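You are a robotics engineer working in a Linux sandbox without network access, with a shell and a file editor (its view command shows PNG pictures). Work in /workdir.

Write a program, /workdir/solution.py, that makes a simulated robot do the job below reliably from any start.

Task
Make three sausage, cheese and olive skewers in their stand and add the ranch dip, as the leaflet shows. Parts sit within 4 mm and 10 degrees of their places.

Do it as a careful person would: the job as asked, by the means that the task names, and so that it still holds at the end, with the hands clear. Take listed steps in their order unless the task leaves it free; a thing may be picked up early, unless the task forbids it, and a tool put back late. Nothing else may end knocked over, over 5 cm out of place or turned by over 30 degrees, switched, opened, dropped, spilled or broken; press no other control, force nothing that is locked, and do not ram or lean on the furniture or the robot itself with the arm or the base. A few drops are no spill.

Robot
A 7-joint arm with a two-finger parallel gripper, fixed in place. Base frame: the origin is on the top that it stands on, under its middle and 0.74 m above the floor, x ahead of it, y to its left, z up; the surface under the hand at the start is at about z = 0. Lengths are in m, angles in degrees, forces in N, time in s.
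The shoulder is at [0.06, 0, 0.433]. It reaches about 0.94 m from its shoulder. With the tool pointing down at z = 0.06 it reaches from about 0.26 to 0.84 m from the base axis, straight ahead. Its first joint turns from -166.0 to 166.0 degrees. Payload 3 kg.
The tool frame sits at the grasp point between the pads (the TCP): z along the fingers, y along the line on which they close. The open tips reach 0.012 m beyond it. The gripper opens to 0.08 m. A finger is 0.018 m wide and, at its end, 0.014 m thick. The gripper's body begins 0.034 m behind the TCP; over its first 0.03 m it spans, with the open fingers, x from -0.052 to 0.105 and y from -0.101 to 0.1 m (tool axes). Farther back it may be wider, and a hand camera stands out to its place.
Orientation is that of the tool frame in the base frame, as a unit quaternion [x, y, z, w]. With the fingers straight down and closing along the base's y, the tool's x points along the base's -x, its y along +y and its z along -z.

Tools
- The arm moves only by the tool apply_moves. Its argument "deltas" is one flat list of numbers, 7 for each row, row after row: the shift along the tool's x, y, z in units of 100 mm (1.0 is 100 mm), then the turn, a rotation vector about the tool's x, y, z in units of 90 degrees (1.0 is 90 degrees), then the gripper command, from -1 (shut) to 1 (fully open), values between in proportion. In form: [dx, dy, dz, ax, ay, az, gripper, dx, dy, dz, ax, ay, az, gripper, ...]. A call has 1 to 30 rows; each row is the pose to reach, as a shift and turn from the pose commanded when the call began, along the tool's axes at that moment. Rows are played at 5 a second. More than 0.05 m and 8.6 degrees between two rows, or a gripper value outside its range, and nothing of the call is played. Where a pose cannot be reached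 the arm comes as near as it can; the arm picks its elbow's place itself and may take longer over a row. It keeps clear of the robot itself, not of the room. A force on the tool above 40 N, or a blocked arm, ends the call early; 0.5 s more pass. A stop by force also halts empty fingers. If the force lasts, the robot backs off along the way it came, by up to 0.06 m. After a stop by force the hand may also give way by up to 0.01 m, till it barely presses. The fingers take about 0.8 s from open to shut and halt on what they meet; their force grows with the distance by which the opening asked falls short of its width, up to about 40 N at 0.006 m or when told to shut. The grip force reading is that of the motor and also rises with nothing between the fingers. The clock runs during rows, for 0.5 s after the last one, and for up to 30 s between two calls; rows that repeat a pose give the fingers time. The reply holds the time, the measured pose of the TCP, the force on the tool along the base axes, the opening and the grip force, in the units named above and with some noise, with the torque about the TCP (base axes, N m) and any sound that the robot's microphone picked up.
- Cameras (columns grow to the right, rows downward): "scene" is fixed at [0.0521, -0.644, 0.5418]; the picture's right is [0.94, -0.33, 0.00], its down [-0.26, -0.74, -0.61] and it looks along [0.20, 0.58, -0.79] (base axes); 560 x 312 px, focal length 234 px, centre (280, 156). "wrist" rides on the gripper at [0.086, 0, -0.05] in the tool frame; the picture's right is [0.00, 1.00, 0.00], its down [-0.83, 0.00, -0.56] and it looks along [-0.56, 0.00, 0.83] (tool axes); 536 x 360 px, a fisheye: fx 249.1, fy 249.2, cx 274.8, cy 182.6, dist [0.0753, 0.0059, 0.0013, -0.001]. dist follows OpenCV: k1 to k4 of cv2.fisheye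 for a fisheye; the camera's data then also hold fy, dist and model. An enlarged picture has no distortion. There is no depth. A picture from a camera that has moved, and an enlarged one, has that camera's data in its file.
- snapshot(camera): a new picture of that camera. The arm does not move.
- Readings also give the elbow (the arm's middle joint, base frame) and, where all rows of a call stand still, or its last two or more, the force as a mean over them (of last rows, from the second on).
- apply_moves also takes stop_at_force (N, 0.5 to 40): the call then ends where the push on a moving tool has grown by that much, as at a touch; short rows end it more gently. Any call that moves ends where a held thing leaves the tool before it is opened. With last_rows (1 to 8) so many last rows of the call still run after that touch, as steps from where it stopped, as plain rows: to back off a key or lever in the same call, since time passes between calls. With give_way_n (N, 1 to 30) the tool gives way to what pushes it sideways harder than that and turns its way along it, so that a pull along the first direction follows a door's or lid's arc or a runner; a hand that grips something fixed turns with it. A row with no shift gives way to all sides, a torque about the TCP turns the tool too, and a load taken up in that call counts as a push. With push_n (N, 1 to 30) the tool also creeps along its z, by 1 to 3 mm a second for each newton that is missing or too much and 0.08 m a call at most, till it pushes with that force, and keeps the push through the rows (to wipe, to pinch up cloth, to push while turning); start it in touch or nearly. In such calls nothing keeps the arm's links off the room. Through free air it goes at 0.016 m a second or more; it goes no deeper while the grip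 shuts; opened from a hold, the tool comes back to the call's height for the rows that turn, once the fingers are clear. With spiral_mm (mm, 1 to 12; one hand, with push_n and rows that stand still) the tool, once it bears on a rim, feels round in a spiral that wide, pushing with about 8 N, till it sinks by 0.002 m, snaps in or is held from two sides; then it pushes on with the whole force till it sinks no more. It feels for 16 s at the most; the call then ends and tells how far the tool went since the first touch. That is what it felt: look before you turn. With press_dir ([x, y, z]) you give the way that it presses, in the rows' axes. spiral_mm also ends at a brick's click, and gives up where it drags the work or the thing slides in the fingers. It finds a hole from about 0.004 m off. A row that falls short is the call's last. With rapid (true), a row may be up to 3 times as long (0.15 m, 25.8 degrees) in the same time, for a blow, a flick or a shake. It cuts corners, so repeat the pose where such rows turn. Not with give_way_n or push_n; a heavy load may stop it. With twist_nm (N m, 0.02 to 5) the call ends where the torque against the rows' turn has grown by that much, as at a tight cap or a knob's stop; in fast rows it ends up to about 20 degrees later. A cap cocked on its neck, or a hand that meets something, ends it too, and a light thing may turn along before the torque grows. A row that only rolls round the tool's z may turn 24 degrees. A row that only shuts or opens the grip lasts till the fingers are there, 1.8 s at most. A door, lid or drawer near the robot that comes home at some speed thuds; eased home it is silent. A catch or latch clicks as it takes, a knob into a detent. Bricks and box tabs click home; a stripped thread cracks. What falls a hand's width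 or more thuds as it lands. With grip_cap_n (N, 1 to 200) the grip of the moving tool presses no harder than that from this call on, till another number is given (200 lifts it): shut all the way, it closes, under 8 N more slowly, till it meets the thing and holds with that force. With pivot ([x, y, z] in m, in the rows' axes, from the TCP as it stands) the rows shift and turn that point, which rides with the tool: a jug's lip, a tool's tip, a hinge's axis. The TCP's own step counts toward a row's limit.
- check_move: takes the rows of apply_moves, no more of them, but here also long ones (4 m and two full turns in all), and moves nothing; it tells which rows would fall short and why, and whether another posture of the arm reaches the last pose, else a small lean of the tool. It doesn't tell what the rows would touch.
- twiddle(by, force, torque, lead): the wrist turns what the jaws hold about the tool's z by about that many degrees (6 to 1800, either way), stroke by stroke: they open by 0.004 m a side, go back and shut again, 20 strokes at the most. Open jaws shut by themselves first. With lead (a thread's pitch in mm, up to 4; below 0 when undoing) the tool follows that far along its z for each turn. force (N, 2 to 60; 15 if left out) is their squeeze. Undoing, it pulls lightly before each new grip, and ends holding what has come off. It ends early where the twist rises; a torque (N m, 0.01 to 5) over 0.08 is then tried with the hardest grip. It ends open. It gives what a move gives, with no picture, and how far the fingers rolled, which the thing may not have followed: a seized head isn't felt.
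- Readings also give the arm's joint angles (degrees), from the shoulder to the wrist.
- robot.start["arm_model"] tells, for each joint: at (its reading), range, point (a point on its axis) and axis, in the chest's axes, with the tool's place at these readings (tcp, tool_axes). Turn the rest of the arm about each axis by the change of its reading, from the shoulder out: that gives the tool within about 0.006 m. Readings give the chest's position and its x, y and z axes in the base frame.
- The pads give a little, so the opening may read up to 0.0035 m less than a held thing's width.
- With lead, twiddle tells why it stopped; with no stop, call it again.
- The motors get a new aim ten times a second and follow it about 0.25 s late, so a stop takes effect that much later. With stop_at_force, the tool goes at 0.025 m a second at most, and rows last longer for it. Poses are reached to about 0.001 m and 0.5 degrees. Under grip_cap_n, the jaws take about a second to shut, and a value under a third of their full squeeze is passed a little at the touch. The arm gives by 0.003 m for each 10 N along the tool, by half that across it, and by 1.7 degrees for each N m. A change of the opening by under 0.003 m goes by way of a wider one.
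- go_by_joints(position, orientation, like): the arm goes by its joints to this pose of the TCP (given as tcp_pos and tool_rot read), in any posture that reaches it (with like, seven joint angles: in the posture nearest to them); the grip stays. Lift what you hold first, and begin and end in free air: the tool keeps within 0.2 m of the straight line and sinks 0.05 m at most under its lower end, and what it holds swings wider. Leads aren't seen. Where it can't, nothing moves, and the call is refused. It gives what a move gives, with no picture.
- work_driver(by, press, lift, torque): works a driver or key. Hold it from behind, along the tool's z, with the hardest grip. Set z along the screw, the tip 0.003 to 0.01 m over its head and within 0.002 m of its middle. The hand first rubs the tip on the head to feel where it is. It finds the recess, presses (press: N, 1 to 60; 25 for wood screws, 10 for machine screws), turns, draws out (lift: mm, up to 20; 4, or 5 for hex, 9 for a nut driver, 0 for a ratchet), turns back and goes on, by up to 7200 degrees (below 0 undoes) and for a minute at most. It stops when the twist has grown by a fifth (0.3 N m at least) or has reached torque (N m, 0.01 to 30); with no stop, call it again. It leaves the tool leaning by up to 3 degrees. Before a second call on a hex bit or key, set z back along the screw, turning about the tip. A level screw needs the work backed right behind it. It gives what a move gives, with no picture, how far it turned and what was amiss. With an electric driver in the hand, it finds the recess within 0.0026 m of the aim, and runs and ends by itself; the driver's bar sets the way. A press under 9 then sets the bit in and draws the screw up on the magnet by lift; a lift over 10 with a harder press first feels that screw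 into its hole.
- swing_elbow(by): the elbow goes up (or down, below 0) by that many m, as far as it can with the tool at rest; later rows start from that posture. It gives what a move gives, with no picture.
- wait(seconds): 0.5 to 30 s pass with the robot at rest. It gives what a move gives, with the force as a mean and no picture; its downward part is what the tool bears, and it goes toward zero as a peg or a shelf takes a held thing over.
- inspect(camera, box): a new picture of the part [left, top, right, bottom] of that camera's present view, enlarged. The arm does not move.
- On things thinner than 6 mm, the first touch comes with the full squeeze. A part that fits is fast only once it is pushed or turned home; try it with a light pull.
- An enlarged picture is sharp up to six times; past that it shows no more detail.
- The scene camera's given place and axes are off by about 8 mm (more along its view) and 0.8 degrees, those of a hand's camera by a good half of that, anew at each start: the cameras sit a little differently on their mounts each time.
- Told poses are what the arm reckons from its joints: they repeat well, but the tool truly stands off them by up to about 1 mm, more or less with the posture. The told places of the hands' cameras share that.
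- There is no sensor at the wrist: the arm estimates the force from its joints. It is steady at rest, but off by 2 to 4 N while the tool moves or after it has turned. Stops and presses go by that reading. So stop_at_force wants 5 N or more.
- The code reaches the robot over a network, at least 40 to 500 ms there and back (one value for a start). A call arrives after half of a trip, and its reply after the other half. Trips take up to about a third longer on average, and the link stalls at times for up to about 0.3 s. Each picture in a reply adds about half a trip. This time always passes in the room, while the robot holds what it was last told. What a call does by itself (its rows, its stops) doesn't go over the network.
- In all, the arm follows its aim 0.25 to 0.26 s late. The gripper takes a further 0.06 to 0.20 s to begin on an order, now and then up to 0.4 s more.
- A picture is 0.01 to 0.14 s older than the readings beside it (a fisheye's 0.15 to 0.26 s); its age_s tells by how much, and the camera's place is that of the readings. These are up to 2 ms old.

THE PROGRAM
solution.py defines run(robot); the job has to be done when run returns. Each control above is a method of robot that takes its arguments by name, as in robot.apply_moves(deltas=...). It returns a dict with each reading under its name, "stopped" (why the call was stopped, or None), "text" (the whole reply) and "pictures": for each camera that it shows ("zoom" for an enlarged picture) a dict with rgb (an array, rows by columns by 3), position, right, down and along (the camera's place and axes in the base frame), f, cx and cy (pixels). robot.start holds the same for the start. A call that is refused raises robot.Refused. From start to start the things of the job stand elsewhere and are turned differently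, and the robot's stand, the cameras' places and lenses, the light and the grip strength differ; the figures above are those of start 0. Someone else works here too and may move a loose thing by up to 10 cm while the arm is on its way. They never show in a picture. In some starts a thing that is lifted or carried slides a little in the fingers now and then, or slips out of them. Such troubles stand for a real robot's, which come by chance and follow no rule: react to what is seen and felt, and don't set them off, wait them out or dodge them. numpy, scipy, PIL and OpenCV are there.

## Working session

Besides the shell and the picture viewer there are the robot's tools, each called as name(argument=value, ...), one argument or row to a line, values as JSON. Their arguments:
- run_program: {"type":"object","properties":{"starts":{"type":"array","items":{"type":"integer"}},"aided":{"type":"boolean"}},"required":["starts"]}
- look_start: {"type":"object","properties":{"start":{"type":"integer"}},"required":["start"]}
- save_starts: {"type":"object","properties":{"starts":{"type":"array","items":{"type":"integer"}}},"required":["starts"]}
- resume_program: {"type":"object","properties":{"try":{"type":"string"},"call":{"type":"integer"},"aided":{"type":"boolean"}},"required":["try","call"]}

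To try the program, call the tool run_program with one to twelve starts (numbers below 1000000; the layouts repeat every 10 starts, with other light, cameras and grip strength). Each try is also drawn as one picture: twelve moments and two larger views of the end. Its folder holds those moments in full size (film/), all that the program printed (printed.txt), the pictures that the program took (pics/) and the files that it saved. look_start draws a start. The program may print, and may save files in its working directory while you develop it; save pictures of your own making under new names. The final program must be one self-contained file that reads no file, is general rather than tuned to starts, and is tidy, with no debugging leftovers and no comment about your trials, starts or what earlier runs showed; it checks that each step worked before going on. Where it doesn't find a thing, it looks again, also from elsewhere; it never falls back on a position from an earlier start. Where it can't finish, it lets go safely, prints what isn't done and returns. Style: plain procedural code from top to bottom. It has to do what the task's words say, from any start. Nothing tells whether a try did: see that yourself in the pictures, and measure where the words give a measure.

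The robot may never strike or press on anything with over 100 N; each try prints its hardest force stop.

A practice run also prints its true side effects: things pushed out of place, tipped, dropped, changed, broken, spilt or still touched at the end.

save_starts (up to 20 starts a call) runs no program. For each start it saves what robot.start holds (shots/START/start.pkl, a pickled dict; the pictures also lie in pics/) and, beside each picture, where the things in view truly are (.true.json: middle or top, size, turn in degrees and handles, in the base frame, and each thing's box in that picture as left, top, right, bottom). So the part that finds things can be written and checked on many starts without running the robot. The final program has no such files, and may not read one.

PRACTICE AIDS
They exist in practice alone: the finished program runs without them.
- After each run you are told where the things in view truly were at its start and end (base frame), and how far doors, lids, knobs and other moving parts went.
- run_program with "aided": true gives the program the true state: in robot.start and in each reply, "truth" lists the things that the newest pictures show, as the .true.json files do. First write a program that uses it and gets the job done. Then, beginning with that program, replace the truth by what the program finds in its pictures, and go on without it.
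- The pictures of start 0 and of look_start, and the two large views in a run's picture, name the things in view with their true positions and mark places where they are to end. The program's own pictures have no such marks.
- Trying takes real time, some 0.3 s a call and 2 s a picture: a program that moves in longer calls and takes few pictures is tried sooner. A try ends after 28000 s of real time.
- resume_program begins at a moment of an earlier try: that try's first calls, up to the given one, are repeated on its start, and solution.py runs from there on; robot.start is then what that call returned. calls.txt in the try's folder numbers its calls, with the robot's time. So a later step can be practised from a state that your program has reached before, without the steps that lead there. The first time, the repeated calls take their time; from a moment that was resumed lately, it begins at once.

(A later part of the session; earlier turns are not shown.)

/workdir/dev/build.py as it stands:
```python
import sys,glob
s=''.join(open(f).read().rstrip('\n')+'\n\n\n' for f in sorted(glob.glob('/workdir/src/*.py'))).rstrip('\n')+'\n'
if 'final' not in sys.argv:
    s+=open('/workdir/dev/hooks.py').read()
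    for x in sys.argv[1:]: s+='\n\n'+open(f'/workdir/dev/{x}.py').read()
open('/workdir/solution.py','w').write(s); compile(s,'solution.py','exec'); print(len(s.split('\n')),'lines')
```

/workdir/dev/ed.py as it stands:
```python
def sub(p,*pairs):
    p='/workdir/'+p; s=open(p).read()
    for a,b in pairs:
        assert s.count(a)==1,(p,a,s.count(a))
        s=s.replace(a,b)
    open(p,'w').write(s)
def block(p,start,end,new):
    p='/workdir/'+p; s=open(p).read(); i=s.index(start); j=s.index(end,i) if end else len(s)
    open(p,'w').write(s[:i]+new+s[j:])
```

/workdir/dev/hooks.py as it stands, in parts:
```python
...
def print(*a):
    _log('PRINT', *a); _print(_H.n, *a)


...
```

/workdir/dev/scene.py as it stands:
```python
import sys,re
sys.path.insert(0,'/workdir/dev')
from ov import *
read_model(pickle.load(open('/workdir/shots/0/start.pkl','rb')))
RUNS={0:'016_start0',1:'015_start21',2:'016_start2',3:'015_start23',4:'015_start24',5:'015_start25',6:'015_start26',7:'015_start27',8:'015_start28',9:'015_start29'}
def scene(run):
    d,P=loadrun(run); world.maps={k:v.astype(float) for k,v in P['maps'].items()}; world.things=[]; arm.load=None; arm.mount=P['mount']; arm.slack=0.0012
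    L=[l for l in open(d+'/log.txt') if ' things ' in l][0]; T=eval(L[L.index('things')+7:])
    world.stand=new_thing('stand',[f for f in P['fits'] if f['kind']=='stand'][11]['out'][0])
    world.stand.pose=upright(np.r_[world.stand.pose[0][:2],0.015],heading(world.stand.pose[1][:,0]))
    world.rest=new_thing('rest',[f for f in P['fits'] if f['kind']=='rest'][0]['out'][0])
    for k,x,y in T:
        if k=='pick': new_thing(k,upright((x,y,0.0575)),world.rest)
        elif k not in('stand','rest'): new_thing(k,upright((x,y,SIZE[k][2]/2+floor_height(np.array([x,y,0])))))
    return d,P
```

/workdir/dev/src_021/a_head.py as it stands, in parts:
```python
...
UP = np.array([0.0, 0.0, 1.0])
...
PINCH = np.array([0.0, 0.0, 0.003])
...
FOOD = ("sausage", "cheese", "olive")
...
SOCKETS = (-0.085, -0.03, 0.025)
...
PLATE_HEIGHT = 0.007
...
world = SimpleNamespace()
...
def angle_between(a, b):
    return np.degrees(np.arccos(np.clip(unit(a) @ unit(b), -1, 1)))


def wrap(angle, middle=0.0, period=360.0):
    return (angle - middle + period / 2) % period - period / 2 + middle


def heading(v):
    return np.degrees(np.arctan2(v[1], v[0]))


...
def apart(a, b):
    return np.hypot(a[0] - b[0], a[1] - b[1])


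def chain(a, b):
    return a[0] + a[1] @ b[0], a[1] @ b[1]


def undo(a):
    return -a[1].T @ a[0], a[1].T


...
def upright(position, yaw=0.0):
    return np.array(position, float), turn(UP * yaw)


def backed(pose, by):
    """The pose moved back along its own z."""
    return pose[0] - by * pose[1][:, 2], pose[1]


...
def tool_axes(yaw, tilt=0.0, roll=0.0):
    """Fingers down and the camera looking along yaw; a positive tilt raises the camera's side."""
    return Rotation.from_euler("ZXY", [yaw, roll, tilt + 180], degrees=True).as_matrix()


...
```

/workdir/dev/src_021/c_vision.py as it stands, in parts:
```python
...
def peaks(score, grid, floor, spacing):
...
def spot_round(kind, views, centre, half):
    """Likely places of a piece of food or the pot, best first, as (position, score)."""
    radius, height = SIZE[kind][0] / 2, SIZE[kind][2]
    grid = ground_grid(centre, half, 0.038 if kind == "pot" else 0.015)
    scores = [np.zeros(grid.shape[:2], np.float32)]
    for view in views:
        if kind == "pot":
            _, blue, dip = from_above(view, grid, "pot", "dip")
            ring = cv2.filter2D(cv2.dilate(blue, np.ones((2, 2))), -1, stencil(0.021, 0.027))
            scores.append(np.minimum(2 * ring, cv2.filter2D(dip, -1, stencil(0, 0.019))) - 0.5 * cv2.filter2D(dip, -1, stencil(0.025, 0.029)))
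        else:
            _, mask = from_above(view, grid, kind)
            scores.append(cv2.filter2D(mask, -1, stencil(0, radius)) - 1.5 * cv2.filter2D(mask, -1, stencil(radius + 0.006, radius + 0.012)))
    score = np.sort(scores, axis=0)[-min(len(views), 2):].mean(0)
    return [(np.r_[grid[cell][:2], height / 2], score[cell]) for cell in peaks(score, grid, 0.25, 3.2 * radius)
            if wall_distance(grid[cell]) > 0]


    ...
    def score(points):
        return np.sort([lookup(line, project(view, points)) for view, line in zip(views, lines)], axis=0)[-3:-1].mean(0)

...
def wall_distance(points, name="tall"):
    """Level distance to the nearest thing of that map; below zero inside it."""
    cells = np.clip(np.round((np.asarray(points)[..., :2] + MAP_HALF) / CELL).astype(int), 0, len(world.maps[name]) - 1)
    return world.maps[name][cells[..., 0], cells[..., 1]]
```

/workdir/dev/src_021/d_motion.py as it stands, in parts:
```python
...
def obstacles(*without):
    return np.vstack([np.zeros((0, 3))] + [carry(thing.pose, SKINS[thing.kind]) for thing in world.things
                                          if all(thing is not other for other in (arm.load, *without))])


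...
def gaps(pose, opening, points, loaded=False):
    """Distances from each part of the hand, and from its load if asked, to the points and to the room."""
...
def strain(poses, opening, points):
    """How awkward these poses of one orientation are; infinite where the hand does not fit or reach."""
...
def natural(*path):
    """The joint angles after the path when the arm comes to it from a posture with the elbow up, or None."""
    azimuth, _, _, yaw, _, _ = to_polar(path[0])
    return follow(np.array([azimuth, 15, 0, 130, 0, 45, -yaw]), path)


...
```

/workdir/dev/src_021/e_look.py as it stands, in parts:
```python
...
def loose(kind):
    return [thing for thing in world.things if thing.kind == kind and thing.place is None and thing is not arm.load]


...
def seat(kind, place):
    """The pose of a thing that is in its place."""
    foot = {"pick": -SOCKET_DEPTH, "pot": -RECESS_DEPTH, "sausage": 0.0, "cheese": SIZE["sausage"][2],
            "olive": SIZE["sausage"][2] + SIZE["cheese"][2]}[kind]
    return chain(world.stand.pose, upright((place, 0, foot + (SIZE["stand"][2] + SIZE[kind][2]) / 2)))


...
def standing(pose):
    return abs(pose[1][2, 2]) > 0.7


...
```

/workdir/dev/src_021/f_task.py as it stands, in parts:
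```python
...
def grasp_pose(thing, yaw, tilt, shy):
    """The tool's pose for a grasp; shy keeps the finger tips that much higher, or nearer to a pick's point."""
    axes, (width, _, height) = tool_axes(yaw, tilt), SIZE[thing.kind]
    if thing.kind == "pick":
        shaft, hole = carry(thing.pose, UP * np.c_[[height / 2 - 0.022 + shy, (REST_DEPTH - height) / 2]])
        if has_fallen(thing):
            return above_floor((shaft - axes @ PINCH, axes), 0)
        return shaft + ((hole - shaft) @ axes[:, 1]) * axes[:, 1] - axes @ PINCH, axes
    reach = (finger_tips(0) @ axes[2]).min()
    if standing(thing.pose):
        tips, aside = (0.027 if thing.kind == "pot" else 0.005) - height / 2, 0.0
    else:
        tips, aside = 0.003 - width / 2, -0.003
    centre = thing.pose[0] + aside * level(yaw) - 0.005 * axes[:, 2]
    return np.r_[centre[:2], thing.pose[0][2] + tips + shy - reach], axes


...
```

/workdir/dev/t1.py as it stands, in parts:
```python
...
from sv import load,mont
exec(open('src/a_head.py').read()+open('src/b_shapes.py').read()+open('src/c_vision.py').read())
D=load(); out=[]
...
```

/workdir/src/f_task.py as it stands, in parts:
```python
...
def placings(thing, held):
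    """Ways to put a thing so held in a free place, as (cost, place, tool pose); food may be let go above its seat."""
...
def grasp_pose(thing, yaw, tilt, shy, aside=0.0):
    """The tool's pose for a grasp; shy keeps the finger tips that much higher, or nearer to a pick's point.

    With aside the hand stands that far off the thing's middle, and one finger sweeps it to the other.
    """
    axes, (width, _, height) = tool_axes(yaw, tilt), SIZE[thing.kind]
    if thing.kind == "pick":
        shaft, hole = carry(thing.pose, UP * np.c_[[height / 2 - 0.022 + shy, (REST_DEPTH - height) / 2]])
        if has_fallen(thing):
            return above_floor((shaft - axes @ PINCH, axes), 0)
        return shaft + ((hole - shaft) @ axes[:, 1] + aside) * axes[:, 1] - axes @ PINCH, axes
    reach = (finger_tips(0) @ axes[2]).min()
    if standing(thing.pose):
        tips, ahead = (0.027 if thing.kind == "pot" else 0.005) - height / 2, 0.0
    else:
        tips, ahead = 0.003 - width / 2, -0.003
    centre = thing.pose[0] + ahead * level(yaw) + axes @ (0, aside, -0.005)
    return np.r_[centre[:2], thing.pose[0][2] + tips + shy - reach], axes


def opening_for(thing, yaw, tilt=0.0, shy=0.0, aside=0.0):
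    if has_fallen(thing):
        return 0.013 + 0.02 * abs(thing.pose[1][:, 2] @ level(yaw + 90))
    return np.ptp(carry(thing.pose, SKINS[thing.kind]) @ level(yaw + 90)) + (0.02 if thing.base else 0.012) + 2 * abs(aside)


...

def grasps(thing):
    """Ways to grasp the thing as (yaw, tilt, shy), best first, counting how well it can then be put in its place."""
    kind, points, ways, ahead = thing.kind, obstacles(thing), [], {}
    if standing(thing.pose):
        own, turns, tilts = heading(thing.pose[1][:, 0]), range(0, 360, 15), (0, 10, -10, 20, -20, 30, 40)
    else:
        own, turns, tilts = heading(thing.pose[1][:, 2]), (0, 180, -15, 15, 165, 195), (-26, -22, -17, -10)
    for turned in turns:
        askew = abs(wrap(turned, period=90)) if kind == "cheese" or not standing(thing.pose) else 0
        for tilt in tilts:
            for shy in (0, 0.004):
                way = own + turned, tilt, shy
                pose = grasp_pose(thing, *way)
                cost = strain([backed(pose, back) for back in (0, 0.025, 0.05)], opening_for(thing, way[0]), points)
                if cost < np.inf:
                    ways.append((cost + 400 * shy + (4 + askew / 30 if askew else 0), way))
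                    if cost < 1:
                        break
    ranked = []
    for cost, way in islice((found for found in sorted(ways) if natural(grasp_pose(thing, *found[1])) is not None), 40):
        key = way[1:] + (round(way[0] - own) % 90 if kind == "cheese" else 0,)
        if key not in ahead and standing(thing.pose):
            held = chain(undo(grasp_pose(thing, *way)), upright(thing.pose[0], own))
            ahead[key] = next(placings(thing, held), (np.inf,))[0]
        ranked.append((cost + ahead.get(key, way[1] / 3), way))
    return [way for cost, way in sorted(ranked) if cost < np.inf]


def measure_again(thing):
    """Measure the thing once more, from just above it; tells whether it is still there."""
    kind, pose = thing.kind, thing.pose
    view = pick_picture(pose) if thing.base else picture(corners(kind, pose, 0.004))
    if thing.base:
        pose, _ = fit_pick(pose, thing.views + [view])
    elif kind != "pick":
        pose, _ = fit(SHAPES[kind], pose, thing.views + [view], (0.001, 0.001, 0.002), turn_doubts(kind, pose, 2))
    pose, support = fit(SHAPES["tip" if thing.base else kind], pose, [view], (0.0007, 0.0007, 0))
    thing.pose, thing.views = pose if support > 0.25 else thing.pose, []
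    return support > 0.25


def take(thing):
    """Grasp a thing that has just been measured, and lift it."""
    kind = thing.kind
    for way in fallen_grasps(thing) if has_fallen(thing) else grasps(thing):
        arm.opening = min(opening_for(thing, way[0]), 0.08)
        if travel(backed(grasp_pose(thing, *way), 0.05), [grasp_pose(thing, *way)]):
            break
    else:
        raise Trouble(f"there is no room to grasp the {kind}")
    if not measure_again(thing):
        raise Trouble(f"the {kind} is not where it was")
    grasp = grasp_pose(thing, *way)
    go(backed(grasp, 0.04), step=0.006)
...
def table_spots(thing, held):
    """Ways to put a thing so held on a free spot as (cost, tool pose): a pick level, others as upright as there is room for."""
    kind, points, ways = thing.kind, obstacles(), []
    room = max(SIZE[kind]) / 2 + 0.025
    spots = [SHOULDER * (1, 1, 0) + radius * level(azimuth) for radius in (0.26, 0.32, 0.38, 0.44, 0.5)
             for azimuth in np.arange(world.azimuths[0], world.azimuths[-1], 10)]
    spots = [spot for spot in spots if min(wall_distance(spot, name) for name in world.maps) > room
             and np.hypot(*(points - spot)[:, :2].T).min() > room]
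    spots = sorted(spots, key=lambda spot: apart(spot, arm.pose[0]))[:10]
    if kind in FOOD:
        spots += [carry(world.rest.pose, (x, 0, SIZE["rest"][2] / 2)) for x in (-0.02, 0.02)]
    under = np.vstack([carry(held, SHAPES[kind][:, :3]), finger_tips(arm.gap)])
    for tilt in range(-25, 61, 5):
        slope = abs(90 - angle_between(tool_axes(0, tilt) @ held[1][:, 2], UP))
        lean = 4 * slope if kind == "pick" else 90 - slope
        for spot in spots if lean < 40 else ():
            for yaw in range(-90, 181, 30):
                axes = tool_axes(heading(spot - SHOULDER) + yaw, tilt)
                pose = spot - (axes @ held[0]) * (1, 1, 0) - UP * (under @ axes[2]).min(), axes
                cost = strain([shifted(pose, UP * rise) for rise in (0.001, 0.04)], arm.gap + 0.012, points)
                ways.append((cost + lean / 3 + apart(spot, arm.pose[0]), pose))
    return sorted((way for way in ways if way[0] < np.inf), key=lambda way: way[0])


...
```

```bash
cd /workdir && python3 - <<'E'
import sys; sys.path.insert(0,'dev')
from ed import *
p='src/f_task.py'
sub(p,('return shaft + ((hole - shaft) @ axes[:, 1] + aside) * axes[:, 1] - axes @ PINCH, axes','return shaft + ((hole - shaft) @ axes[:, 1]) * axes[:, 1] - axes @ PINCH, axes'),
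 ('def opening_for(thing, yaw, tilt=0.0, shy=0.0, aside=0.0):','def opening_for(thing, yaw, aside=0.0):'),
 ('arm.opening = min(opening_for(thing, way[0]), 0.08)','arm.opening = min(opening_for(thing, way[0], *way[3:]), 0.08)'))
block(p,'def grasps(thing):','def measure_again',
'''def own_yaw(thing):
    return heading(thing.pose[1][:, 0 if standing(thing.pose) else 2])


def roomy_grasps(thing, turns, tilts, asides):
    """Those of these grasps that the hand has room for and the arm can make, as (cost, way), best first."""
    points, ways = obstacles(thing), []
    for turned, tilt, aside in product(turns, tilts, asides):
        yaw = own_yaw(thing) + turned
        askew = abs(wrap(turned, period=90 if standing(thing.pose) else 180)) * (thing.kind == "cheese" or not standing(thing.pose))
        for shy in (0, 0.004) if opening_for(thing, yaw, aside) < 0.084 else ():
            pose = grasp_pose(thing, yaw, tilt, shy, aside)
            cost = strain([backed(pose, back) for back in (0, 0.025, 0.05)], opening_for(thing, yaw, aside), points)
            if aside and cost < np.inf:
                cost += 100 * abs(aside) + strain([pose], opening_for(thing, yaw), points) / 4
            if cost < np.inf:
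                ways.append((cost + 400 * shy + (4 + askew / 15 if askew else 0), (yaw, tilt, shy, aside)))
                if cost < 1:
                    break
    return list(islice((found for found in sorted(ways) if natural(grasp_pose(thing, *found[1])) is not None), 40))


def grasps(thing):
    """Ways to grasp the thing as (yaw, tilt, shy, aside), best first, counting how well it can then be put in its place."""
    every, ahead, ranked = range(0, 360, 15), {}, []
    if standing(thing.pose):
        ways = roomy_grasps(thing, every, (0, 10, -10, 20, -20, 30, 40), (0,))
    else:
        ways = roomy_grasps(thing, (0, 180, -15, 15, 165, 195), (-26, -22, -17, -10), (0,))
    if thing.kind != "pick" and (len(ways) < 3 or ways[0][0] > 7):
        ways += roomy_grasps(thing, every, (-26, -13, 0, 15, 30), (0, -0.008, 0.008, -0.02, 0.02))
    for cost, way in ways:
        key = way[1:3] + (round(way[0] - own_yaw(thing)) % 90 if thing.kind == "cheese" else 0,)
        if key not in ahead and standing(thing.pose):
            held = chain(undo(grasp_pose(thing, *way[:3])), upright(thing.pose[0], own_yaw(thing)))
            ahead[key] = next(placings(thing, held), (20,))[0]
        ranked.append((cost + ahead.get(key, way[1] / 3), way))
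    return [way for _, way in sorted(ranked)]


''')
sub(p,('''    for tilt in range(-25, 61, 5):
        slope = abs(90 - angle_between(tool_axes(0, tilt) @ held[1][:, 2], UP))
        lean = 4 * slope if kind == "pick" else 90 - slope
        for spot in spots if lean < 40 else ():
''','''    slopes = {tilt: abs(90 - angle_between(tool_axes(0, tilt) @ held[1][:, 2], UP)) for tilt in range(-25, 61, 5)}
    leans = {tilt: 4 * slope if kind == "pick" else 90 - slope for tilt, slope in slopes.items()}
    for tilt, lean in leans.items():
        for spot in spots if lean < min(leans.values()) + 40 else ():
'''))
E
cat > dev/t21.py <<'E'
from scene import *
import time
d,P=scene('021_start32')
ol=min(loose('olive'),key=lambda t:apart(t.pose[0],(0.393,-0.459)))
ol.pose=P['fits'][261]['out'][0]
for kind in ('pick','sausage','cheese'):
    for t,pl in zip(loose(kind),SOCKETS): t.pose,t.place,t.base=seat(kind,pl),pl,world.stand
t0=time.time(); W=grasps(ol); print(time.time()-t0,len(W))
pts=obstacles(ol)
for w in W[:8]:
    pose=grasp_pose(ol,*w); print(np.round(w,3),np.round(gaps(pose,opening_for(ol,w[0],w[3]),pts)*1000).astype(int)[-13:])
E
cd dev && python3 t21.py
```

```text
2.063369035720825 11
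[ 8.9712e+01 -1.3000e+01  4.0000e-03  2.0000e-02] [ 17   5  23   2  27   6 328 370  35  10 368   6   8]
[8.9712e+01 0.0000e+00 0.0000e+00 2.0000e-02] [ 18   5  21   3  23   4 307 350  40   7 320   6   8]
[8.9712e+01 0.0000e+00 4.0000e-03 2.0000e-02] [ 18   5  21   4  23   7 307 350  44   7 320   8   8]
[ 4.34712e+02 -2.60000e+01  4.00000e-03  8.00000e-03] [  3   5   7   3  12   6 319 362  11   5 410   6   8]
[ 4.34712e+02 -1.30000e+01  4.00000e-03  2.00000e-02] [  6   5  13   3  17   6 304 347  35   3 358  13   9]
[8.9712e+01 1.5000e+01 0.0000e+00 2.0000e-02] [ 16   5  19   6  20   8 281 306  36   7 276   9   8]
[8.9712e+01 1.5000e+01 4.0000e-03 2.0000e-02] [ 15   5  19   8  21   9 281 306  40  13 276  10   8]
[ 2.69712e+02  1.50000e+01  0.00000e+00 -2.00000e-02] [  8  12   5  20   4  23 307 348  36  15 350   4   8]
```

```bash
cd /workdir && cat >> dev/t21.py <<'E'
names=['palm','side','cam1','cam2','cam3','wr','link','f0','f1','f2','f3','f4','f5','base1','base2','floor','flat','low','tall','tall2']
for t,pl in zip([o for o in loose('olive') if o is not ol],SOCKETS): t.pose,t.place,t.base=seat('olive',pl),pl,world.stand
pts=obstacles(ol)
for w in [(89.7,-26,0,0.02),(89.7,-26,0.004,0.02),(89.7,-20,0,0.02)]:
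    pose=grasp_pose(ol,*w)
    for b in (0,.025,.05):
        g=gaps(backed(pose,b),opening_for(ol,w[0],w[3]),pts); print(w,b,[(n,round(float(x)*1000,1)) for n,x in zip(names,g) if x<0.007])
W=grasps(ol); print([np.round(w,3).tolist() for w in W[:5]])
E
cd dev && python3 t21.py | tail -10
```

```text
(89.7, -26, 0, 0.02) 0 [('tall', 4.6)]
(89.7, -26, 0, 0.02) 0.025 []
(89.7, -26, 0, 0.02) 0.05 []
(89.7, -26, 0.004, 0.02) 0 [('tall', 6.5)]
(89.7, -26, 0.004, 0.02) 0.025 []
(89.7, -26, 0.004, 0.02) 0.05 []
(89.7, -20, 0, 0.02) 0 [('tall', 4.8)]
(89.7, -20, 0, 0.02) 0.025 []
(89.7, -20, 0, 0.02) 0.05 []
[[89.712, -26.0, 0.0, 0.02], [89.712, -26.0, 0.004, 0.02], [89.712, -13.0, 0.0, 0.02], [89.712, -13.0, 0.004, 0.02], [434.712, -26.0, 0.0, 0.02]]
```

```bash
cd /workdir && python3 dev/build.py
```

```text
1839 lines
```

run_program(
  starts=[32,42],
  aided=true,
)

```text
start 32: the program ran to its end; ended at 898 s after 465 calls; force stops 0; side effects: none; picture: runs/022_start32/film.png
truly, at the start (base frame, m): skewer stand middle [0.387, -0.317, 0.015], turned -90.0 degrees; sausage slice middle [0.14, -0.171, 0.008], turned 16.0 degrees; cheese cube middle [0.295, -0.351, 0.01], turned -64.0 degrees; green olive middle [0.128, -0.312, 0.012], turned 88.0 degrees; steel pick middle [0.195, -0.274, 0.058], turned -97.0 degrees; sausage slice middle [0.251, -0.111, 0.015], turned -129.0 degrees; cheese cube middle [0.256, -0.434, 0.01], turned 72.0 degrees; green olive middle [0.434, -0.48, 0.019], turned -174.0 degrees; steel pick middle [0.19, -0.313, 0.058], turned -97.0 degrees; sausage slice middle [0.293, -0.279, 0.008], turned -5.0 degrees; cheese cube middle [0.267, -0.163, 0.017], turned -176.0 degrees; green olive middle [0.393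, -0.459, 0.01], turned 3.0 degrees; steel pick middle [0.185, -0.353, 0.058], turned -97.0 degrees; ranch pot middle [0.273, -0.601, 0.02], turned -125.0 degrees; pick rest middle [0.192, -0.313, 0.013], turned -97.0 degrees; skewer leaflet middle [0.57, -0.297, 0.133], turned -92.0 degrees
truly, at the end (base frame, m): skewer stand middle [0.386, -0.317, 0.015], turned -90.0 degrees; sausage slice middle [0.385, -0.341, 0.038], turned -99.0 degrees; cheese cube middle [0.387, -0.231, 0.056], turned -90.0 degrees; green olive middle [0.385, -0.287, 0.078], turned 42.0 degrees; steel pick middle [0.385, -0.342, 0.061], turned -86.0 degrees; sausage slice middle [0.386, -0.286, 0.038], turned 51.0 degrees; cheese cube middle [0.385, -0.341, 0.056], turned 180.0 degrees; green olive middle [0.386, -0.232, 0.078], turned 157.0 degrees; steel pick middle [0.385, -0.287, 0.061], turned -46.0 degrees; sausage slice middle [0.386, -0.232, 0.038], turned 9.0 degrees; cheese cube middle [0.385, -0.286, 0.056], turned 1.0 degrees; green olive middle [0.385, -0.342, 0.078], turned -54.0 degrees; steel pick middle [0.386, -0.232, 0.061], turned 0.0 degrees; ranch pot middle [0.385, -0.399, 0.028], turned 115.0 degrees; skewer leaflet middle [0.57, -0.297, 0.133], turned -92.0 degrees; long tasting plate middle [0.335, -0.106, 0.004], turned -79.0 degrees
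323 Trouble: the hand met something on its way down to the olive.
465 The three skewers and the dip are in the stand.

start 42: the program ran to its end; ended at 838 s after 483 calls; force stops 0; side effects: none; picture: runs/022_start42/film.png
truly, at the start (base frame, m): skewer stand middle [0.386, -0.317, 0.015], turned -90.0 degrees; sausage slice middle [0.14, -0.171, 0.008], turned 16.0 degrees; cheese cube middle [0.295, -0.351, 0.01], turned -64.0 degrees; green olive middle [0.128, -0.312, 0.012], turned 88.0 degrees; steel pick middle [0.195, -0.274, 0.058], turned -97.0 degrees; sausage slice middle [0.251, -0.111, 0.015], turned -129.0 degrees; cheese cube middle [0.255, -0.434, 0.01], turned 71.0 degrees; green olive middle [0.434, -0.48, 0.019], turned -174.0 degrees; steel pick middle [0.19, -0.313, 0.058], turned -97.0 degrees; sausage slice middle [0.293, -0.279, 0.008], turned -5.0 degrees; cheese cube middle [0.267, -0.163, 0.017], turned -176.0 degrees; green olive middle [0.393, -0.459, 0.01], turned 3.0 degrees; steel pick middle [0.185, -0.353, 0.058], turned -97.0 degrees; ranch pot middle [0.273, -0.601, 0.02], turned -125.0 degrees; pick rest middle [0.192, -0.313, 0.013], turned -97.0 degrees; narrow tasting plate middle [0.34, -0.512, 0.004], turned -90.0 degrees
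truly, at the end (base frame, m): skewer stand middle [0.386, -0.318, 0.015], turned -90.0 degrees; sausage slice middle [0.385, -0.343, 0.038], turned -105.0 degrees; cheese cube middle [0.386, -0.233, 0.056], turned -90.0 degrees; green olive middle [0.385, -0.343, 0.078], turned 118.0 degrees; steel pick middle [0.385, -0.343, 0.061], turned -162.0 degrees; sausage slice middle [0.385, -0.287, 0.038], turned 44.0 degrees; cheese cube middle [0.385, -0.343, 0.056], turned -179.0 degrees; green olive middle [0.385, -0.289, 0.078], turned 157.0 degrees; steel pick middle [0.385, -0.288, 0.061], turned -49.0 degrees; sausage slice middle [0.386, -0.233, 0.038], turned -51.0 degrees; cheese cube middle [0.385, -0.287, 0.056], turned 2.0 degrees; green olive middle [0.386, -0.233, 0.078], turned -53.0 degrees; steel pick middle [0.386, -0.233, 0.061], turned -1.0 degrees; ranch pot middle [0.386, -0.399, 0.028], turned 115.0 degrees; skewer leaflet middle [0.57, -0.297, 0.133], turned -92.0 degrees; long tasting plate middle [0.335, -0.106, 0.004], turned -79.0 degrees
483 The three skewers and the dip are in the stand.
```

```bash
cd /workdir; grep -n "GRASPS olive\|TOOK olive\|SET DOWN\|PRINT\|stop:" runs/022_start32/log.txt | cut -c1-220; echo; grep -n "GRASPS olive\|TOOK olive\|SET DOWN\|PRINT\|stop:" runs/022_start42/log.txt | cut -c1-220
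```

```text
16:[65 152s]   stop: stopped in row 21: the force on the tool changed by as much as was ask [0.3848, -0.232, 0.0935] F [0.5, 1.0, -1.0] gap 0.0029
17:[66 153s]   stop: stopped in row 5: the force on the tool changed by as much as was aske [0.3851, -0.232, 0.0935] F [-0.2, -0.8, 1.6] gap 0.0029
33:[94 201s]   stop: stopped in row 20: the force on the tool changed by as much as was ask [0.386, -0.2857, 0.094] F [0.9, -1.0, 1.2] gap 0.0029
34:[95 202s]   stop: stopped in row 5: the force on the tool changed by as much as was aske [0.3855, -0.2856, 0.0939] F [-0.7, 0.2, -0.4] gap 0.0029
49:[120 247s]   stop: stopped in row 21: the force on the tool changed by as much as was ask [0.3855, -0.3421, 0.0938] F [-1.7, -0.8, 0.6] gap 0.0029
50:[121 249s]   stop: stopped in row 5: the force on the tool changed by as much as was aske [0.3858, -0.3421, 0.0938] F [0.3, 1.5, 1.3] gap 0.0029
137:[316 620s] GRASPS olive [ 0.393 -0.458  0.008] 15 [[89.535, -26.0, 0.004, 0.02], [89.535, -13.0, 0.004, 0.02]]
140:[321 637s]   stop: stopped in row 13: the force on the tool changed by as much as was ask [0.3727, -0.4643, 0.023] F [0.0, 0.1, -1.3] gap 0.0727
141:[322 639s]   stop: stopped in row 4: the force on the tool changed by as much as was aske [0.3729, -0.465, 0.0226] F [1.1, 0.3, 1.7] gap 0.0726
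142:[323 641s] PRINT Trouble: the hand met something on its way down to the olive.
145:[329 651s] GRASPS olive [ 0.435 -0.478  0.018] 34 [[345.0, -10.0, 0.004, 0.0], [345.0, -10.0, 0.0, 0.0]]
149:[337 669s] TOOK olive [-52.322, 0.601, 0.07, 37.22, -9.943, 0.046] [-42.1, 45.8, -7.6, 113.1, 40.2, 16.7, -70.1] 0.0184
159:[360 708s] GRASPS olive [ 0.128 -0.311  0.011] 40 [[0.0, -10.0, 0.0, 0.0], [345.0, -10.0, 0.0, 0.0]]
163:[368 726s] TOOK olive [-79.133, 0.317, 0.059, 79.019, -9.87, 0.01] [-98.9, 33.9, 5.7, 160.5, -26.3, -15.1, -68.5] 0.0199
172:[390 762s] GRASPS olive [ 0.393 -0.458  0.008] 15 [[88.993, -26.0, 0.0, 0.02], [88.993, -26.0, 0.004, 0.02]]
176:[398 781s] TOOK olive [-56.928, 0.573, 0.054, 146.024, -26.323, 0.045] [-91.1, 60.6, 34.0, 95.6, -22.2, 57.1, -138.6] 0.0186
178:[405 802s] SET DOWN [-75.446, 0.459, 0.083, 0.223, 45.146, -0.195]
180:[409 805s] GRASPS olive [ 0.17  -0.43   0.011] 40 [[270.0, 10.0, 0.0, 0.0], [285.0, 10.0, 0.0, 0.0]]
184:[417 820s] TOOK olive [-75.813, 0.451, 0.059, -14.254, 10.22, -0.169] [-60.5, 36.8, -11.7, 133.0, 27.3, 22.8, -6.8] 0.0196
210:[465 898s] PRINT The three skewers and the dip are in the stand.

19:[78 189s]   stop: stopped in row 22: the force on the tool changed by as much as was ask [0.3847, -0.2324, 0.0939] F [-1.2, 1.0, -0.3] gap 0.0027
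136:[342 606s] GRASPS olive [ 0.393 -0.458  0.009] 16 [[89.74, -26.0, 0.004, 0.02], [89.74, -13.0, 0.004, 0.02]]
139:[347 621s]   stop: stopped in row 11: the force on the tool changed by as much as was ask [0.3729, -0.4668, 0.0251] F [0.7, 1.6, -0.4] gap 0.0723
140:[348 622s]   stop: stopped in row 6: the force on the tool changed by as much as was aske [0.3727, -0.4656, 0.0232] F [-0.7, -1.8, 1.5] gap 0.0723
141:[349 624s]   stop: stopped in row 7: the force on the tool changed by as much as was aske [0.372, -0.4644, 0.0201] F [-0.6, 1.1, -0.2] gap 0.0723
143:[353 632s] TOOK olive [-56.952, 0.574, 0.058, 146.442, -25.989, -0.049] [-95.5, 62.9, 39.3, 95.4, -28.6, 59.0, -135.2] 0.0186
145:[360 654s] SET DOWN [-75.326, 0.462, 0.084, 0.118, 45.302, 0.008]
147:[364 656s] GRASPS olive [ 0.17  -0.429  0.011] 40 [[285.0, -10.0, 0.0, 0.0], [270.0, -10.0, 0.0, 0.0]]
151:[372 672s] TOOK olive [-75.603, 0.436, 0.059, 0.537, -9.913, 0.092] [-77.3, 37.0, 3.1, 146.7, 7.6, -13.6, -7.5] 0.0186
160:[394 703s] GRASPS olive [ 0.436 -0.48   0.018] 39 [[345.0, -10.0, 0.004, 0.0], [15.0, -10.0, 0.004, 0.0]]
164:[402 720s] TOOK olive [-52.39, 0.604, 0.07, 37.515, -9.946, 0.026] [-61.0, 45.6, 7.9, 115.1, 4.4, 11.9, -45.2] 0.0186
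173:[424 749s] GRASPS olive [ 0.128 -0.311  0.011] 40 [[0.0, -20.0, 0.0, 0.0], [345.0, -20.0, 0.0, 0.0]]
177:[432 766s] TOOK olive [-80.585, 0.316, 0.059, 80.758, -20.036, 0.319] [-125.7, 39.2, 20.0, 159.2, -33.5, -11.5, -76.8] 0.02
203:[483 838s] PRINT The three skewers and the dip are in the stand.
```

```bash
cd /workdir && cat dev/x_picks.py; python3 - <<'E'
import sys; sys.path.insert(0,'dev')
from ed import *
sub('src/c_vision.py',('''    return [(np.r_[grid[cell][:2], height / 2], score[cell]) for cell in peaks(score, grid, 0.25, 3.2 * radius)
            if wall_distance(grid[cell]) > 0]
''','''    return [(np.r_[grid[cell][:2], height / 2 + PLATE_HEIGHT * (wall_distance(grid[cell], "flat") < radius)], score[cell])
            for cell in peaks(score, grid, 0.25, 3.2 * radius) if wall_distance(grid[cell]) > 0]
'''))
E
cat > dev/x_food.py <<'E'
_DROP.kinds = FOOD; _DROP.chance = 0.6
E
python3 dev/build.py x_inject x_food
```

```text
ORDER = ('pick',); _DROP.kinds = ('pick',)
review = lambda: None
1866 lines
```

run_program(
  starts=[40,41,44,47],
  aided=true,
)

```text
start 40: the program ran to its end; ended at 1198 s after 618 calls; force stops 0; side effects: none; picture: runs/023_start40/film.png
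truly, at the start (base frame, m): skewer stand middle [0.335, -0.388, 0.015], turned -177.0 degrees; sausage slice middle [0.065, -0.387, 0.008], turned 5.0 degrees; cheese cube middle [0.41, -0.269, 0.01], turned -85.0 degrees; green olive middle [0.335, -0.586, 0.012], turned 163.0 degrees; steel pick middle [0.155, -0.249, 0.058], turned -82.0 degrees; sausage slice middle [0.373, -0.107, 0.015], turned 78.0 degrees; cheese cube middle [0.106, -0.452, 0.01], turned 40.0 degrees; green olive middle [0.135, -0.175, 0.012], turned -4.0 degrees; steel pick middle [0.16, -0.289, 0.058], turned -82.0 degrees; sausage slice middle [0.436, -0.144, 0.008], turned -41.0 degrees; cheese cube middle [0.281, -0.194, 0.01], turned -26.0 degrees; green olive middle [0.286, -0.277, 0.012], turned 100.0 degrees; steel pick middle [0.166, -0.328, 0.058], turned -82.0 degrees; ranch pot middle [0.18, -0.564, 0.02], turned 29.0 degrees; pick rest middle [0.162, -0.289, 0.013], turned -82.0 degrees; narrow tasting plate middle [0.34, -0.512, 0.004], turned -90.0 degrees
truly, at the end (base frame, m): skewer stand middle [0.335, -0.388, 0.015], turned -177.0 degrees; sausage slice middle [0.31, -0.389, 0.038], turned -8.0 degrees; cheese cube middle [0.42, -0.385, 0.056], turned -87.0 degrees; green olive middle [0.366, -0.387, 0.078], turned -108.0 degrees; sausage slice middle [0.42, -0.384, 0.038], turned -5.0 degrees; cheese cube middle [0.309, -0.389, 0.056], turned 94.0 degrees; green olive middle [0.309, -0.388, 0.078], turned -91.0 degrees; steel pick middle [0.366, -0.387, 0.061], turned -52.0 degrees; sausage slice middle [0.366, -0.387, 0.038], turned -8.0 degrees; cheese cube middle [0.367, -0.387, 0.056], turned 3.0 degrees; green olive middle [0.419, -0.385, 0.078], turned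 -139.0 degrees; steel pick middle [0.419, -0.385, 0.061], turned -123.0 degrees; ranch pot middle [0.253, -0.392, 0.028], turned 91.0 degrees; narrow tasting plate middle [0.34, -0.512, 0.004], turned -90.0 degrees; pick rest middle [0.162, -0.288, 0.013], turned -82.0 degrees; skewer leaflet middle [0.576, -0.305, 0.133], turned -92.0 degrees
60 Trouble: the pick left the fingers.
164 Trouble: the pick left the fingers.
207 Trouble: the sausage is not where it was.
224 Trouble: the sausage left the fingers.
275 Trouble: the sausage left the fingers.
327 Trouble: the sausage left the fingers.
377 Trouble: the cheese left the fingers.
427 Trouble: the cheese left the fingers.
618 The three skewers and the dip are in the stand.

start 41: the program ran to its end; ended at 1188 s after 619 calls; force stops 0; side effects: none; picture: runs/023_start41/film.png
truly, at the start (base frame, m): skewer stand middle [0.456, 0.004, 0.015], turned -45.0 degrees; sausage slice middle [0.221, 0.049, 0.015], turned -38.0 degrees; cheese cube middle [0.368, -0.004, 0.01], turned -29.0 degrees; green olive middle [0.492, -0.262, 0.012], turned -114.0 degrees; steel pick middle [0.282, -0.09, 0.058], turned -57.0 degrees; sausage slice middle [0.472, 0.131, 0.008], turned -59.0 degrees; cheese cube middle [0.381, 0.231, 0.01], turned 73.0 degrees; green olive middle [0.386, -0.091, 0.012], turned -8.0 degrees; steel pick middle [0.304, -0.123, 0.058], turned -57.0 degrees; sausage slice middle [0.423, 0.174, 0.008], turned 90.0 degrees; cheese cube middle [0.582, 0.053, 0.01], turned 145.0 degrees; green olive middle [0.594, -0.015, 0.012], turned 21.0 degrees; steel pick middle [0.326, -0.157, 0.058], turned -57.0 degrees; ranch pot middle [0.432, -0.212, 0.02], turned -149.0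 degrees; skewer leaflet middle [0.639, 0.186, 0.133], turned -45.0 degrees; long tasting plate middle [0.268, 0.115, 0.004], turned -51.0 degrees
truly, at the end (base frame, m): skewer stand middle [0.457, 0.003, 0.015], turned -45.0 degrees; sausage slice middle [0.475, -0.014, 0.038], turned 170.0 degrees; cheese cube middle [0.396, 0.064, 0.056], turned -44.0 degrees; green olive middle [0.475, -0.015, 0.078], turned -158.0 degrees; steel pick middle [0.475, -0.014, 0.061], turned -47.0 degrees; sausage slice middle [0.397, 0.064, 0.038], turned 59.0 degrees; cheese cube middle [0.435, 0.025, 0.056], turned -137.0 degrees; green olive middle [0.436, 0.026, 0.078], turned 83.0 degrees; steel pick middle [0.435, 0.025, 0.061], turned -27.0 degrees; sausage slice middle [0.435, 0.025, 0.038], turned 150.0 degrees; cheese cube middle [0.475, -0.014, 0.056], turned 44.0 degrees; green olive middle [0.397, 0.065, 0.078], turned 67.0 degrees; steel pick middle [0.397, 0.064, 0.061], turned 45.0 degrees; ranch pot middle [0.515, -0.056, 0.028], turned -149.0 degrees; pick rest middle [0.305, -0.122, 0.013], turned -57.0 degrees; long tasting plate middle [0.268, 0.115, 0.004], turned -51.0 degrees
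145 Trouble: the sausage left the fingers.
229 Trouble: the sausage left the fingers.
244 Trouble: the hand met something on its way down to the sausage.
257 Trouble: the hand met something on its way down to the sausage.
272 Trouble: the sausage could not be made out in the fingers.
384 Trouble: the cheese is not where it was.
404 Trouble: the cheese left the fingers.
450 Trouble: the olive left the fingers.
500 Trouble: the olive left the fingers.
553 Trouble: the olive left the fingers.
619 The three skewers and the dip are in the stand.

start 44: the program ran to its end; ended at 1384 s after 630 calls; force stops 0; side effects: none; picture: runs/023_start44/film.png
truly, at the start (base frame, m): skewer stand middle [0.338, -0.334, 0.015], turned -97.0 degrees; sausage slice middle [0.097, -0.293, 0.008], turned 157.0 degrees; cheese cube middle [0.442, -0.09, 0.01], turned 36.0 degrees; green olive middle [0.203, -0.468, 0.012], turned 146.0 degrees; sausage slice middle [0.43, -0.23, 0.008], turned -98.0 degrees; cheese cube middle [0.442, -0.377, 0.01], turned 145.0 degrees; green olive middle [0.23, -0.281, 0.012], turned -120.0 degrees; sausage slice middle [0.261, -0.105, 0.015], turned 169.0 degrees; cheese cube middle [0.185, -0.174, 0.017], turned -155.0 degrees; green olive middle [0.391, -0.611, 0.012], turned -167.0 degrees; ranch pot middle [0.14, -0.557, 0.02], turned -168.0 degrees; brass thumb screw middle [0.395, 0.025, 0.024], turned 90.0 degrees; skewer leaflet middle [0.583, -0.306, 0.133], turned -90.0 degrees; lifting knob middle [0.335, 0.025, 0.023], turned 90.0 degrees; lever grip middle [0.347, 0.099, 0.019], turned -90.0 degrees; long tasting plate middle [0.262, -0.116, 0.004], turned -88.0 degrees
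truly, at the end (base frame, m): skewer stand middle [0.339, -0.334, 0.015], turned -97.0 degrees; sausage slice middle [0.343, -0.303, 0.038], turned 103.0 degrees; cheese cube middle [0.343, -0.303, 0.056], turned -98.0 degrees; green olive middle [0.343, -0.304, 0.078], turned 140.0 degrees; steel pick middle [0.336, -0.358, 0.061], turned -80.0 degrees; sausage slice middle [0.336, -0.359, 0.038], turned -157.0 degrees; cheese cube middle [0.35, -0.248, 0.056], turned 82.0 degrees; green olive middle [0.352, -0.248, 0.078], turned 127.0 degrees; sausage slice middle [0.35, -0.249, 0.038], turned -78.0 degrees; cheese cube middle [0.335, -0.359, 0.056], turned 173.0 degrees; green olive middle [0.337, -0.358, 0.078], turned -14.0 degrees; steel pick middle [0.351, -0.248, 0.061], turned -7.0 degrees; ranch pot middle [0.327, -0.415, 0.028], turned -162.0 degrees; pick rest middle [0.168, -0.286, 0.013], turned -90.0 degrees; skewer leaflet middle [0.583, -0.306, 0.133], turned -90.0 degrees; narrow tasting plate middle [0.34, -0.512, 0.004], turned -90.0 degrees
152 Trouble: the sausage left the fingers.
159 Trouble: the sausage is not where it was.
206 Trouble: the sausage left the fingers.
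258 Trouble: the sausage left the fingers.
334 Trouble: the cheese is not where it was.
352 Trouble: the cheese left the fingers.
444 Trouble: the olive left the fingers.
492 Trouble: the olive left the fingers.
567 Trouble: the olive left the fingers.
630 The three skewers and the dip are in the stand.

start 47: the program ran to its end; ended at 1283 s after 693 calls; force stops 0; side effects: none; picture: runs/023_start47/film.png
truly, at the start (base frame, m): skewer stand middle [0.325, -0.27, 0.015], turned -90.0 degrees; sausage slice middle [0.415, -0.176, 0.008], turned -153.0 degrees; cheese cube middle [0.408, -0.372, 0.01], turned 152.0 degrees; green olive middle [0.416, -0.586, 0.012], turned 40.0 degrees; steel pick middle [0.173, -0.252, 0.058], turned -93.0 degrees; sausage slice middle [0.083, -0.238, 0.008], turned 26.0 degrees; cheese cube middle [0.407, -0.247, 0.01], turned 135.0 degrees; green olive middle [0.136, -0.198, 0.012], turned 112.0 degrees; steel pick middle [0.171, -0.292, 0.058], turned -93.0 degrees; sausage slice middle [0.245, -0.306, 0.008], turned -125.0 degrees; cheese cube middle [0.23, -0.179, 0.01], turned -153.0 degrees; green olive middle [0.055, -0.454, 0.012], turned 98.0 degrees; steel pick middle [0.169, -0.332, 0.058], turned -93.0 degrees; ranch pot middle [0.18, -0.413, 0.02], turned 53.0 degrees; pick rest middle [0.173, -0.292, 0.013], turned -93.0 degrees
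truly, at the end (base frame, m): skewer stand middle [0.325, -0.27, 0.015], turned -90.0 degrees; sausage slice middle [0.324, -0.185, 0.038], turned -78.0 degrees; cheese cube middle [0.324, -0.184, 0.056], turned -178.0 degrees; green olive middle [0.326, -0.296, 0.078], turned 22.0 degrees; steel pick middle [0.325, -0.295, 0.061], turned -93.0 degrees; sausage slice middle [0.325, -0.239, 0.038], turned -14.0 degrees; cheese cube middle [0.326, -0.294, 0.056], turned 90.0 degrees; green olive middle [0.324, -0.183, 0.078], turned -172.0 degrees; sausage slice middle [0.326, -0.295, 0.038], turned 3.0 degrees; cheese cube middle [0.325, -0.239, 0.056], turned -90.0 degrees; green olive middle [0.326, -0.239, 0.078], turned 23.0 degrees; steel pick middle [0.324, -0.184, 0.061], turned -27.0 degrees; ranch pot middle [0.325, -0.352, 0.028], turned 90.0 degrees; pick rest middle [0.172, -0.292, 0.013], turned -93.0 degrees; long tasting plate middle [0.305, -0.055, 0.004], turned -90.0 degrees; narrow tasting plate middle [0.34, -0.462, 0.004], turned -90.0 degrees
162 Trouble: the sausage left the fingers.
170 Trouble: there is no room to grasp the sausage.
220 Trouble: the sausage left the fingers.
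271 Trouble: the sausage left the fingers.
312 Trouble: the cheese is not where it was.
331 Trouble: the cheese left the fingers.
373 Trouble: the cheese left the fingers.
540 Trouble: the olive left the fingers.
589 Trouble: the olive left the fingers.
659 Trouble: the pot left the fingers.
693 The three skewers and the dip are in the stand.
```

```bash
cd /workdir && cat dev/lg.sh; dev/lg.sh 023_start41 225 345 190 "settle|OVER|measure_block"
```

```text
#!/bin/bash
# lg.sh RUN from to [width] [exclude regex]
awk -v a=$2 -v b=$3 '{n=substr($1,2)+0; if ((n>=a&&n<=b)) print}' /workdir/runs/$1/log.txt | grep -Ev "${5:-^$}" | sed 's/the force on the tool changed by as much as was aske*d*/force/; s/stopped in //; s/measure_/m_/; s/  */ /g; s/^\[\([0-9]*\) [0-9]*s\]/\1/; s/true yaw [-0-9.]* //; s/ yaw -*[0-9]* tilt/ t/' | cut -c1-${4:-150}
225 fit#151 m_held sausage hand s=0.70 at [-0.0022 0.0003 0.0113] d=0.0 t 0.3 err [-0.8 0.3 -0.9] tilt 0
225 TOOK sausage [13.391, 0.187, 0.063, -28.353, 30.022, -0.088] [-19.1, 28.6, 17.1, 166.8, -6.2, 15.2, 19.6] 0.0274
228 heard: thud
228 INJECTED DROP sausage [0.346 0.056 0.167]
229 PRINT Trouble: the sausage left the fingers.
230 BY JOINTS [ 6. 8. 1. 156. 13. 46. 8.] [3.1, 8.0, 3.7, 155.6, 13.3, 45.8, 7.9] [0.346 0.056 0.167]
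237 fit#159 m_piece sausage s=0.67 at [0.32 0.0429 0.0135] d=0.0 t 90.0 err [-1. -0.1 -0.5] tilt 90
237 GRASPS sausage [0.32 0.043 0.014] 13 [[346.505, 0.0, 0.0, 0.0], [346.505, 0.0, 0.0, -0.008]]
240 fit#160 m_again sausage s=0.54 at [0.3202 0.0429 0.013 ] d=0.5 t 90.0 err [-0.8 -0.1 -1. ] tilt 90
240 fit#161 m_again sausage s=0.59 at [0.3199 0.0429 0.013 ] d=0.3 t 90.0 err [-1.1 -0.1 -1. ] tilt 90
242 stop: row 11: force [0.3171, 0.044, 0.0193] F [0.3, -0.6, 0.2] gap 0.0443
243 stop: row 4: force [0.3171, 0.0441, 0.0192] F [-0.1, 0.8, 0.1] gap 0.0443
244 PRINT Trouble: the hand met something on its way down to the sausage.
246 BY JOINTS [ 10. 11. -1. 172. -0. -3. 24.] [9.5, 11.1, 1.0, 171.6, 3.4, -2.6, 20.8] [0.35 0.049 0.133]
250 fit#169 m_piece sausage s=0.72 at [0.3198 0.0432 0.0136] d=0.0 t 90.0 err [-1.2 0.2 -0.4] tilt 90
250 GRASPS sausage [0.32 0.043 0.014] 13 [[346.324, 0.0, 0.0, 0.0], [346.324, 0.0, 0.0, -0.008]]
253 fit#170 m_again sausage s=0.61 at [0.3199 0.043 0.013 ] d=0.7 t 90.0 err [-1.1 -0. -1. ] tilt 90
253 fit#171 m_again sausage s=0.61 at [0.3199 0.0429 0.013 ] d=0.1 t 90.0 err [-1.1 -0.1 -1. ] tilt 90
255 stop: row 11: force [0.3176, 0.0439, 0.0192] F [1.3, 0.6, -0.5] gap 0.0441
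256 stop: row 4: force [0.3175, 0.044, 0.0192] F [-0.2, 0.0, 0.3] gap 0.0441
257 PRINT Trouble: the hand met something on its way down to the sausage.
259 BY JOINTS [ 10. 11. -1. 172. -1. -3. 24.] [10.4, 11.2, -1.0, 171.7, -1.3, -3.0, 24.4] [0.35 0.049 0.132]
263 fit#179 m_piece sausage s=0.68 at [0.3202 0.0429 0.0134] d=0.0 t 90.0 err [-0.8 -0.1 -0.6] tilt 90
263 GRASPS sausage [0.32 0.043 0.013] 12 [[346.279, 0.0, 0.0, 0.0], [346.279, 0.0, 0.0, -0.008]]
267 fit#180 m_again sausage s=0.62 at [0.3203 0.0427 0.013 ] d=0.5 t 90.0 err [-0.7 -0.3 -1. ] tilt 90
267 fit#181 m_again sausage s=0.62 at [0.3202 0.0427 0.013 ] d=0.0 t 90.0 err [-0.8 -0.3 -1. ] tilt 90
272 PRINT Trouble: the sausage could not be made out in the fingers.
274 BY JOINTS [ 7. 13. 0. 171. 0. -4. -159.] [7.5, 13.5, -1.3, 170.8, -3.9, -4.4, -156.1] [0.354 0.038 0.125]
280 LET GO sausage [ 0.3167 -0.1383 0.0392] tcp z 0.0412
281 SET DOWN [-30.96, 0.299, 0.101, -57.592, 59.73, 0.083]
282 BY JOINTS [-55. 34. 5. 138. 34. 65. 8.] [-53.8, 34.0, 4.4, 137.9, 34.4, 64.7, 7.7] [ 0.317 -0.154 0.101]
286 fit#191 m_piece sausage s=0.75 at [ 0.3272 -0.1427 0.0323] d=0.0 t 0.0 err [-0.8 0.3 -0.7] tilt 180
286 GRASPS sausage [ 0.327 -0.143 0.032] 40 [[315.0, 10.0, 0.0, 0.0], [315.0, 20.0, 0.0, 0.0]]
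289 fit#192 m_again sausage s=0.74 at [ 0.3272 -0.1427 0.0324] d=0.0 t 0.0 err [-0.8 0.3 -0.6] tilt 180
289 fit#193 m_again sausage s=0.72 at [ 0.3272 -0.1426 0.0324] d=0.0 t 0.0 err [-0.8 0.4 -0.6] tilt 180
294 fit#196 m_held sausage hand s=0.65 at [-0.0002 0.0003 0.0101] d=0.0 t 0.2 err [-0.7 -0.2 -0.1] tilt 180
294 TOOK sausage [-28.459, 0.31, 0.085, -16.748, 10.075, 0.029] [-34.4, 23.0, 5.3, 160.5, 5.7, 6.3, 10.0] 0.029
303 fit#199 fit_pick tip s=0.63 at [ 0.4744 -0.0142 0.0605] d=0.0 t 0.3 err [-0.6 0.8 -0.5] tilt 0
305 fit#202 m_held sausage hand s=0.69 at [-0.0001 0.0004 0.0101] d=0.0 t 0.1 err [-0.2 0.8 -0.7] tilt 180
313 LET GO sausage [ 0.4747 -0.0139 0.0716] tcp z 0.0815
315 fit#203 fit_seated sausage s=0.72 at [ 0.4744 -0.0132 0.0374] d=1.1 t 0.3 err [-0.6 -0.2 -0.6] tilt 180
316 BY JOINTS [ 7. 11. -10. 152. -28. 18. -66.] [6.5, 11.4, -8.8, 152.4, -28.4, 17.5, -65.1] [ 0.471 -0.012 0.172]
320 fit#208 m_piece cheese s=0.61 at [ 0.3672 -0.0038 0.009 ] d=0.0 t 0.0 err [-0.8 0.2 -1. ] tilt 0
320 fit#209 has_hole hole s=0.72 at [ 0.3672 -0.0038 0.0187] d=0.3 t 0.0 
320 GRASPS cheese [ 0.367 -0.004 0.009] 12 [[61.428, -10.0, 0.0, 0.0], [61.428, -10.0, 0.004, 0.0]]
323 fit#210 m_again cheese s=0.48 at [ 0.3673 -0.0038 0.0088] d=0.2 t 0.0 err [-0.7 0.2 -1.2] tilt 0
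323 fit#211 m_again cheese s=0.41 at [ 0.3668 -0.0043 0.0088] d=0.7 t 0.0 err [-1.2 -0.3 -1.2] tilt 0
328 fit#214 m_held cheese hand s=0.53 at [0.0003 0.0001 0.0086] d=0.0 t 1.2 err [-0.7 1. -1.2] tilt 0
328 TOOK cheese [-2.191, 0.303, 0.059, 63.611, -9.775, 0.063] [-16.6, 35.0, 1.3, 163.3, -24.1, -22.2, -54.3] 0.0196
332 fit#217 fit_pick tip s=0.51 at [0.396 0.0641 0.0605] d=0.1 t 0.7 err [-1. 0.1 -0.5] tilt 1
334 fit#220 m_held cheese hand s=0.53 at [0.0003 0.0003 0.0086] d=0.0 t 0.7 err [-0.9 0.3 -1.1] tilt 2
340 LET GO cheese [0.3957 0.0635 0.0741] tcp z 0.0826
342 fit#221 fit_seated cheese s=0.56 at [0.3955 0.0633 0.0556] d=0.5 t 0.8 err [-0.5 0.3 -0.4] tilt 0
343 BY JOINTS [-24. 16. 39. 166. 39. -8. -71.] [-23.8, 16.2, 38.1, 166.1, 34.3, -8.2, -67.3] [0.395 0.062 0.143]
```

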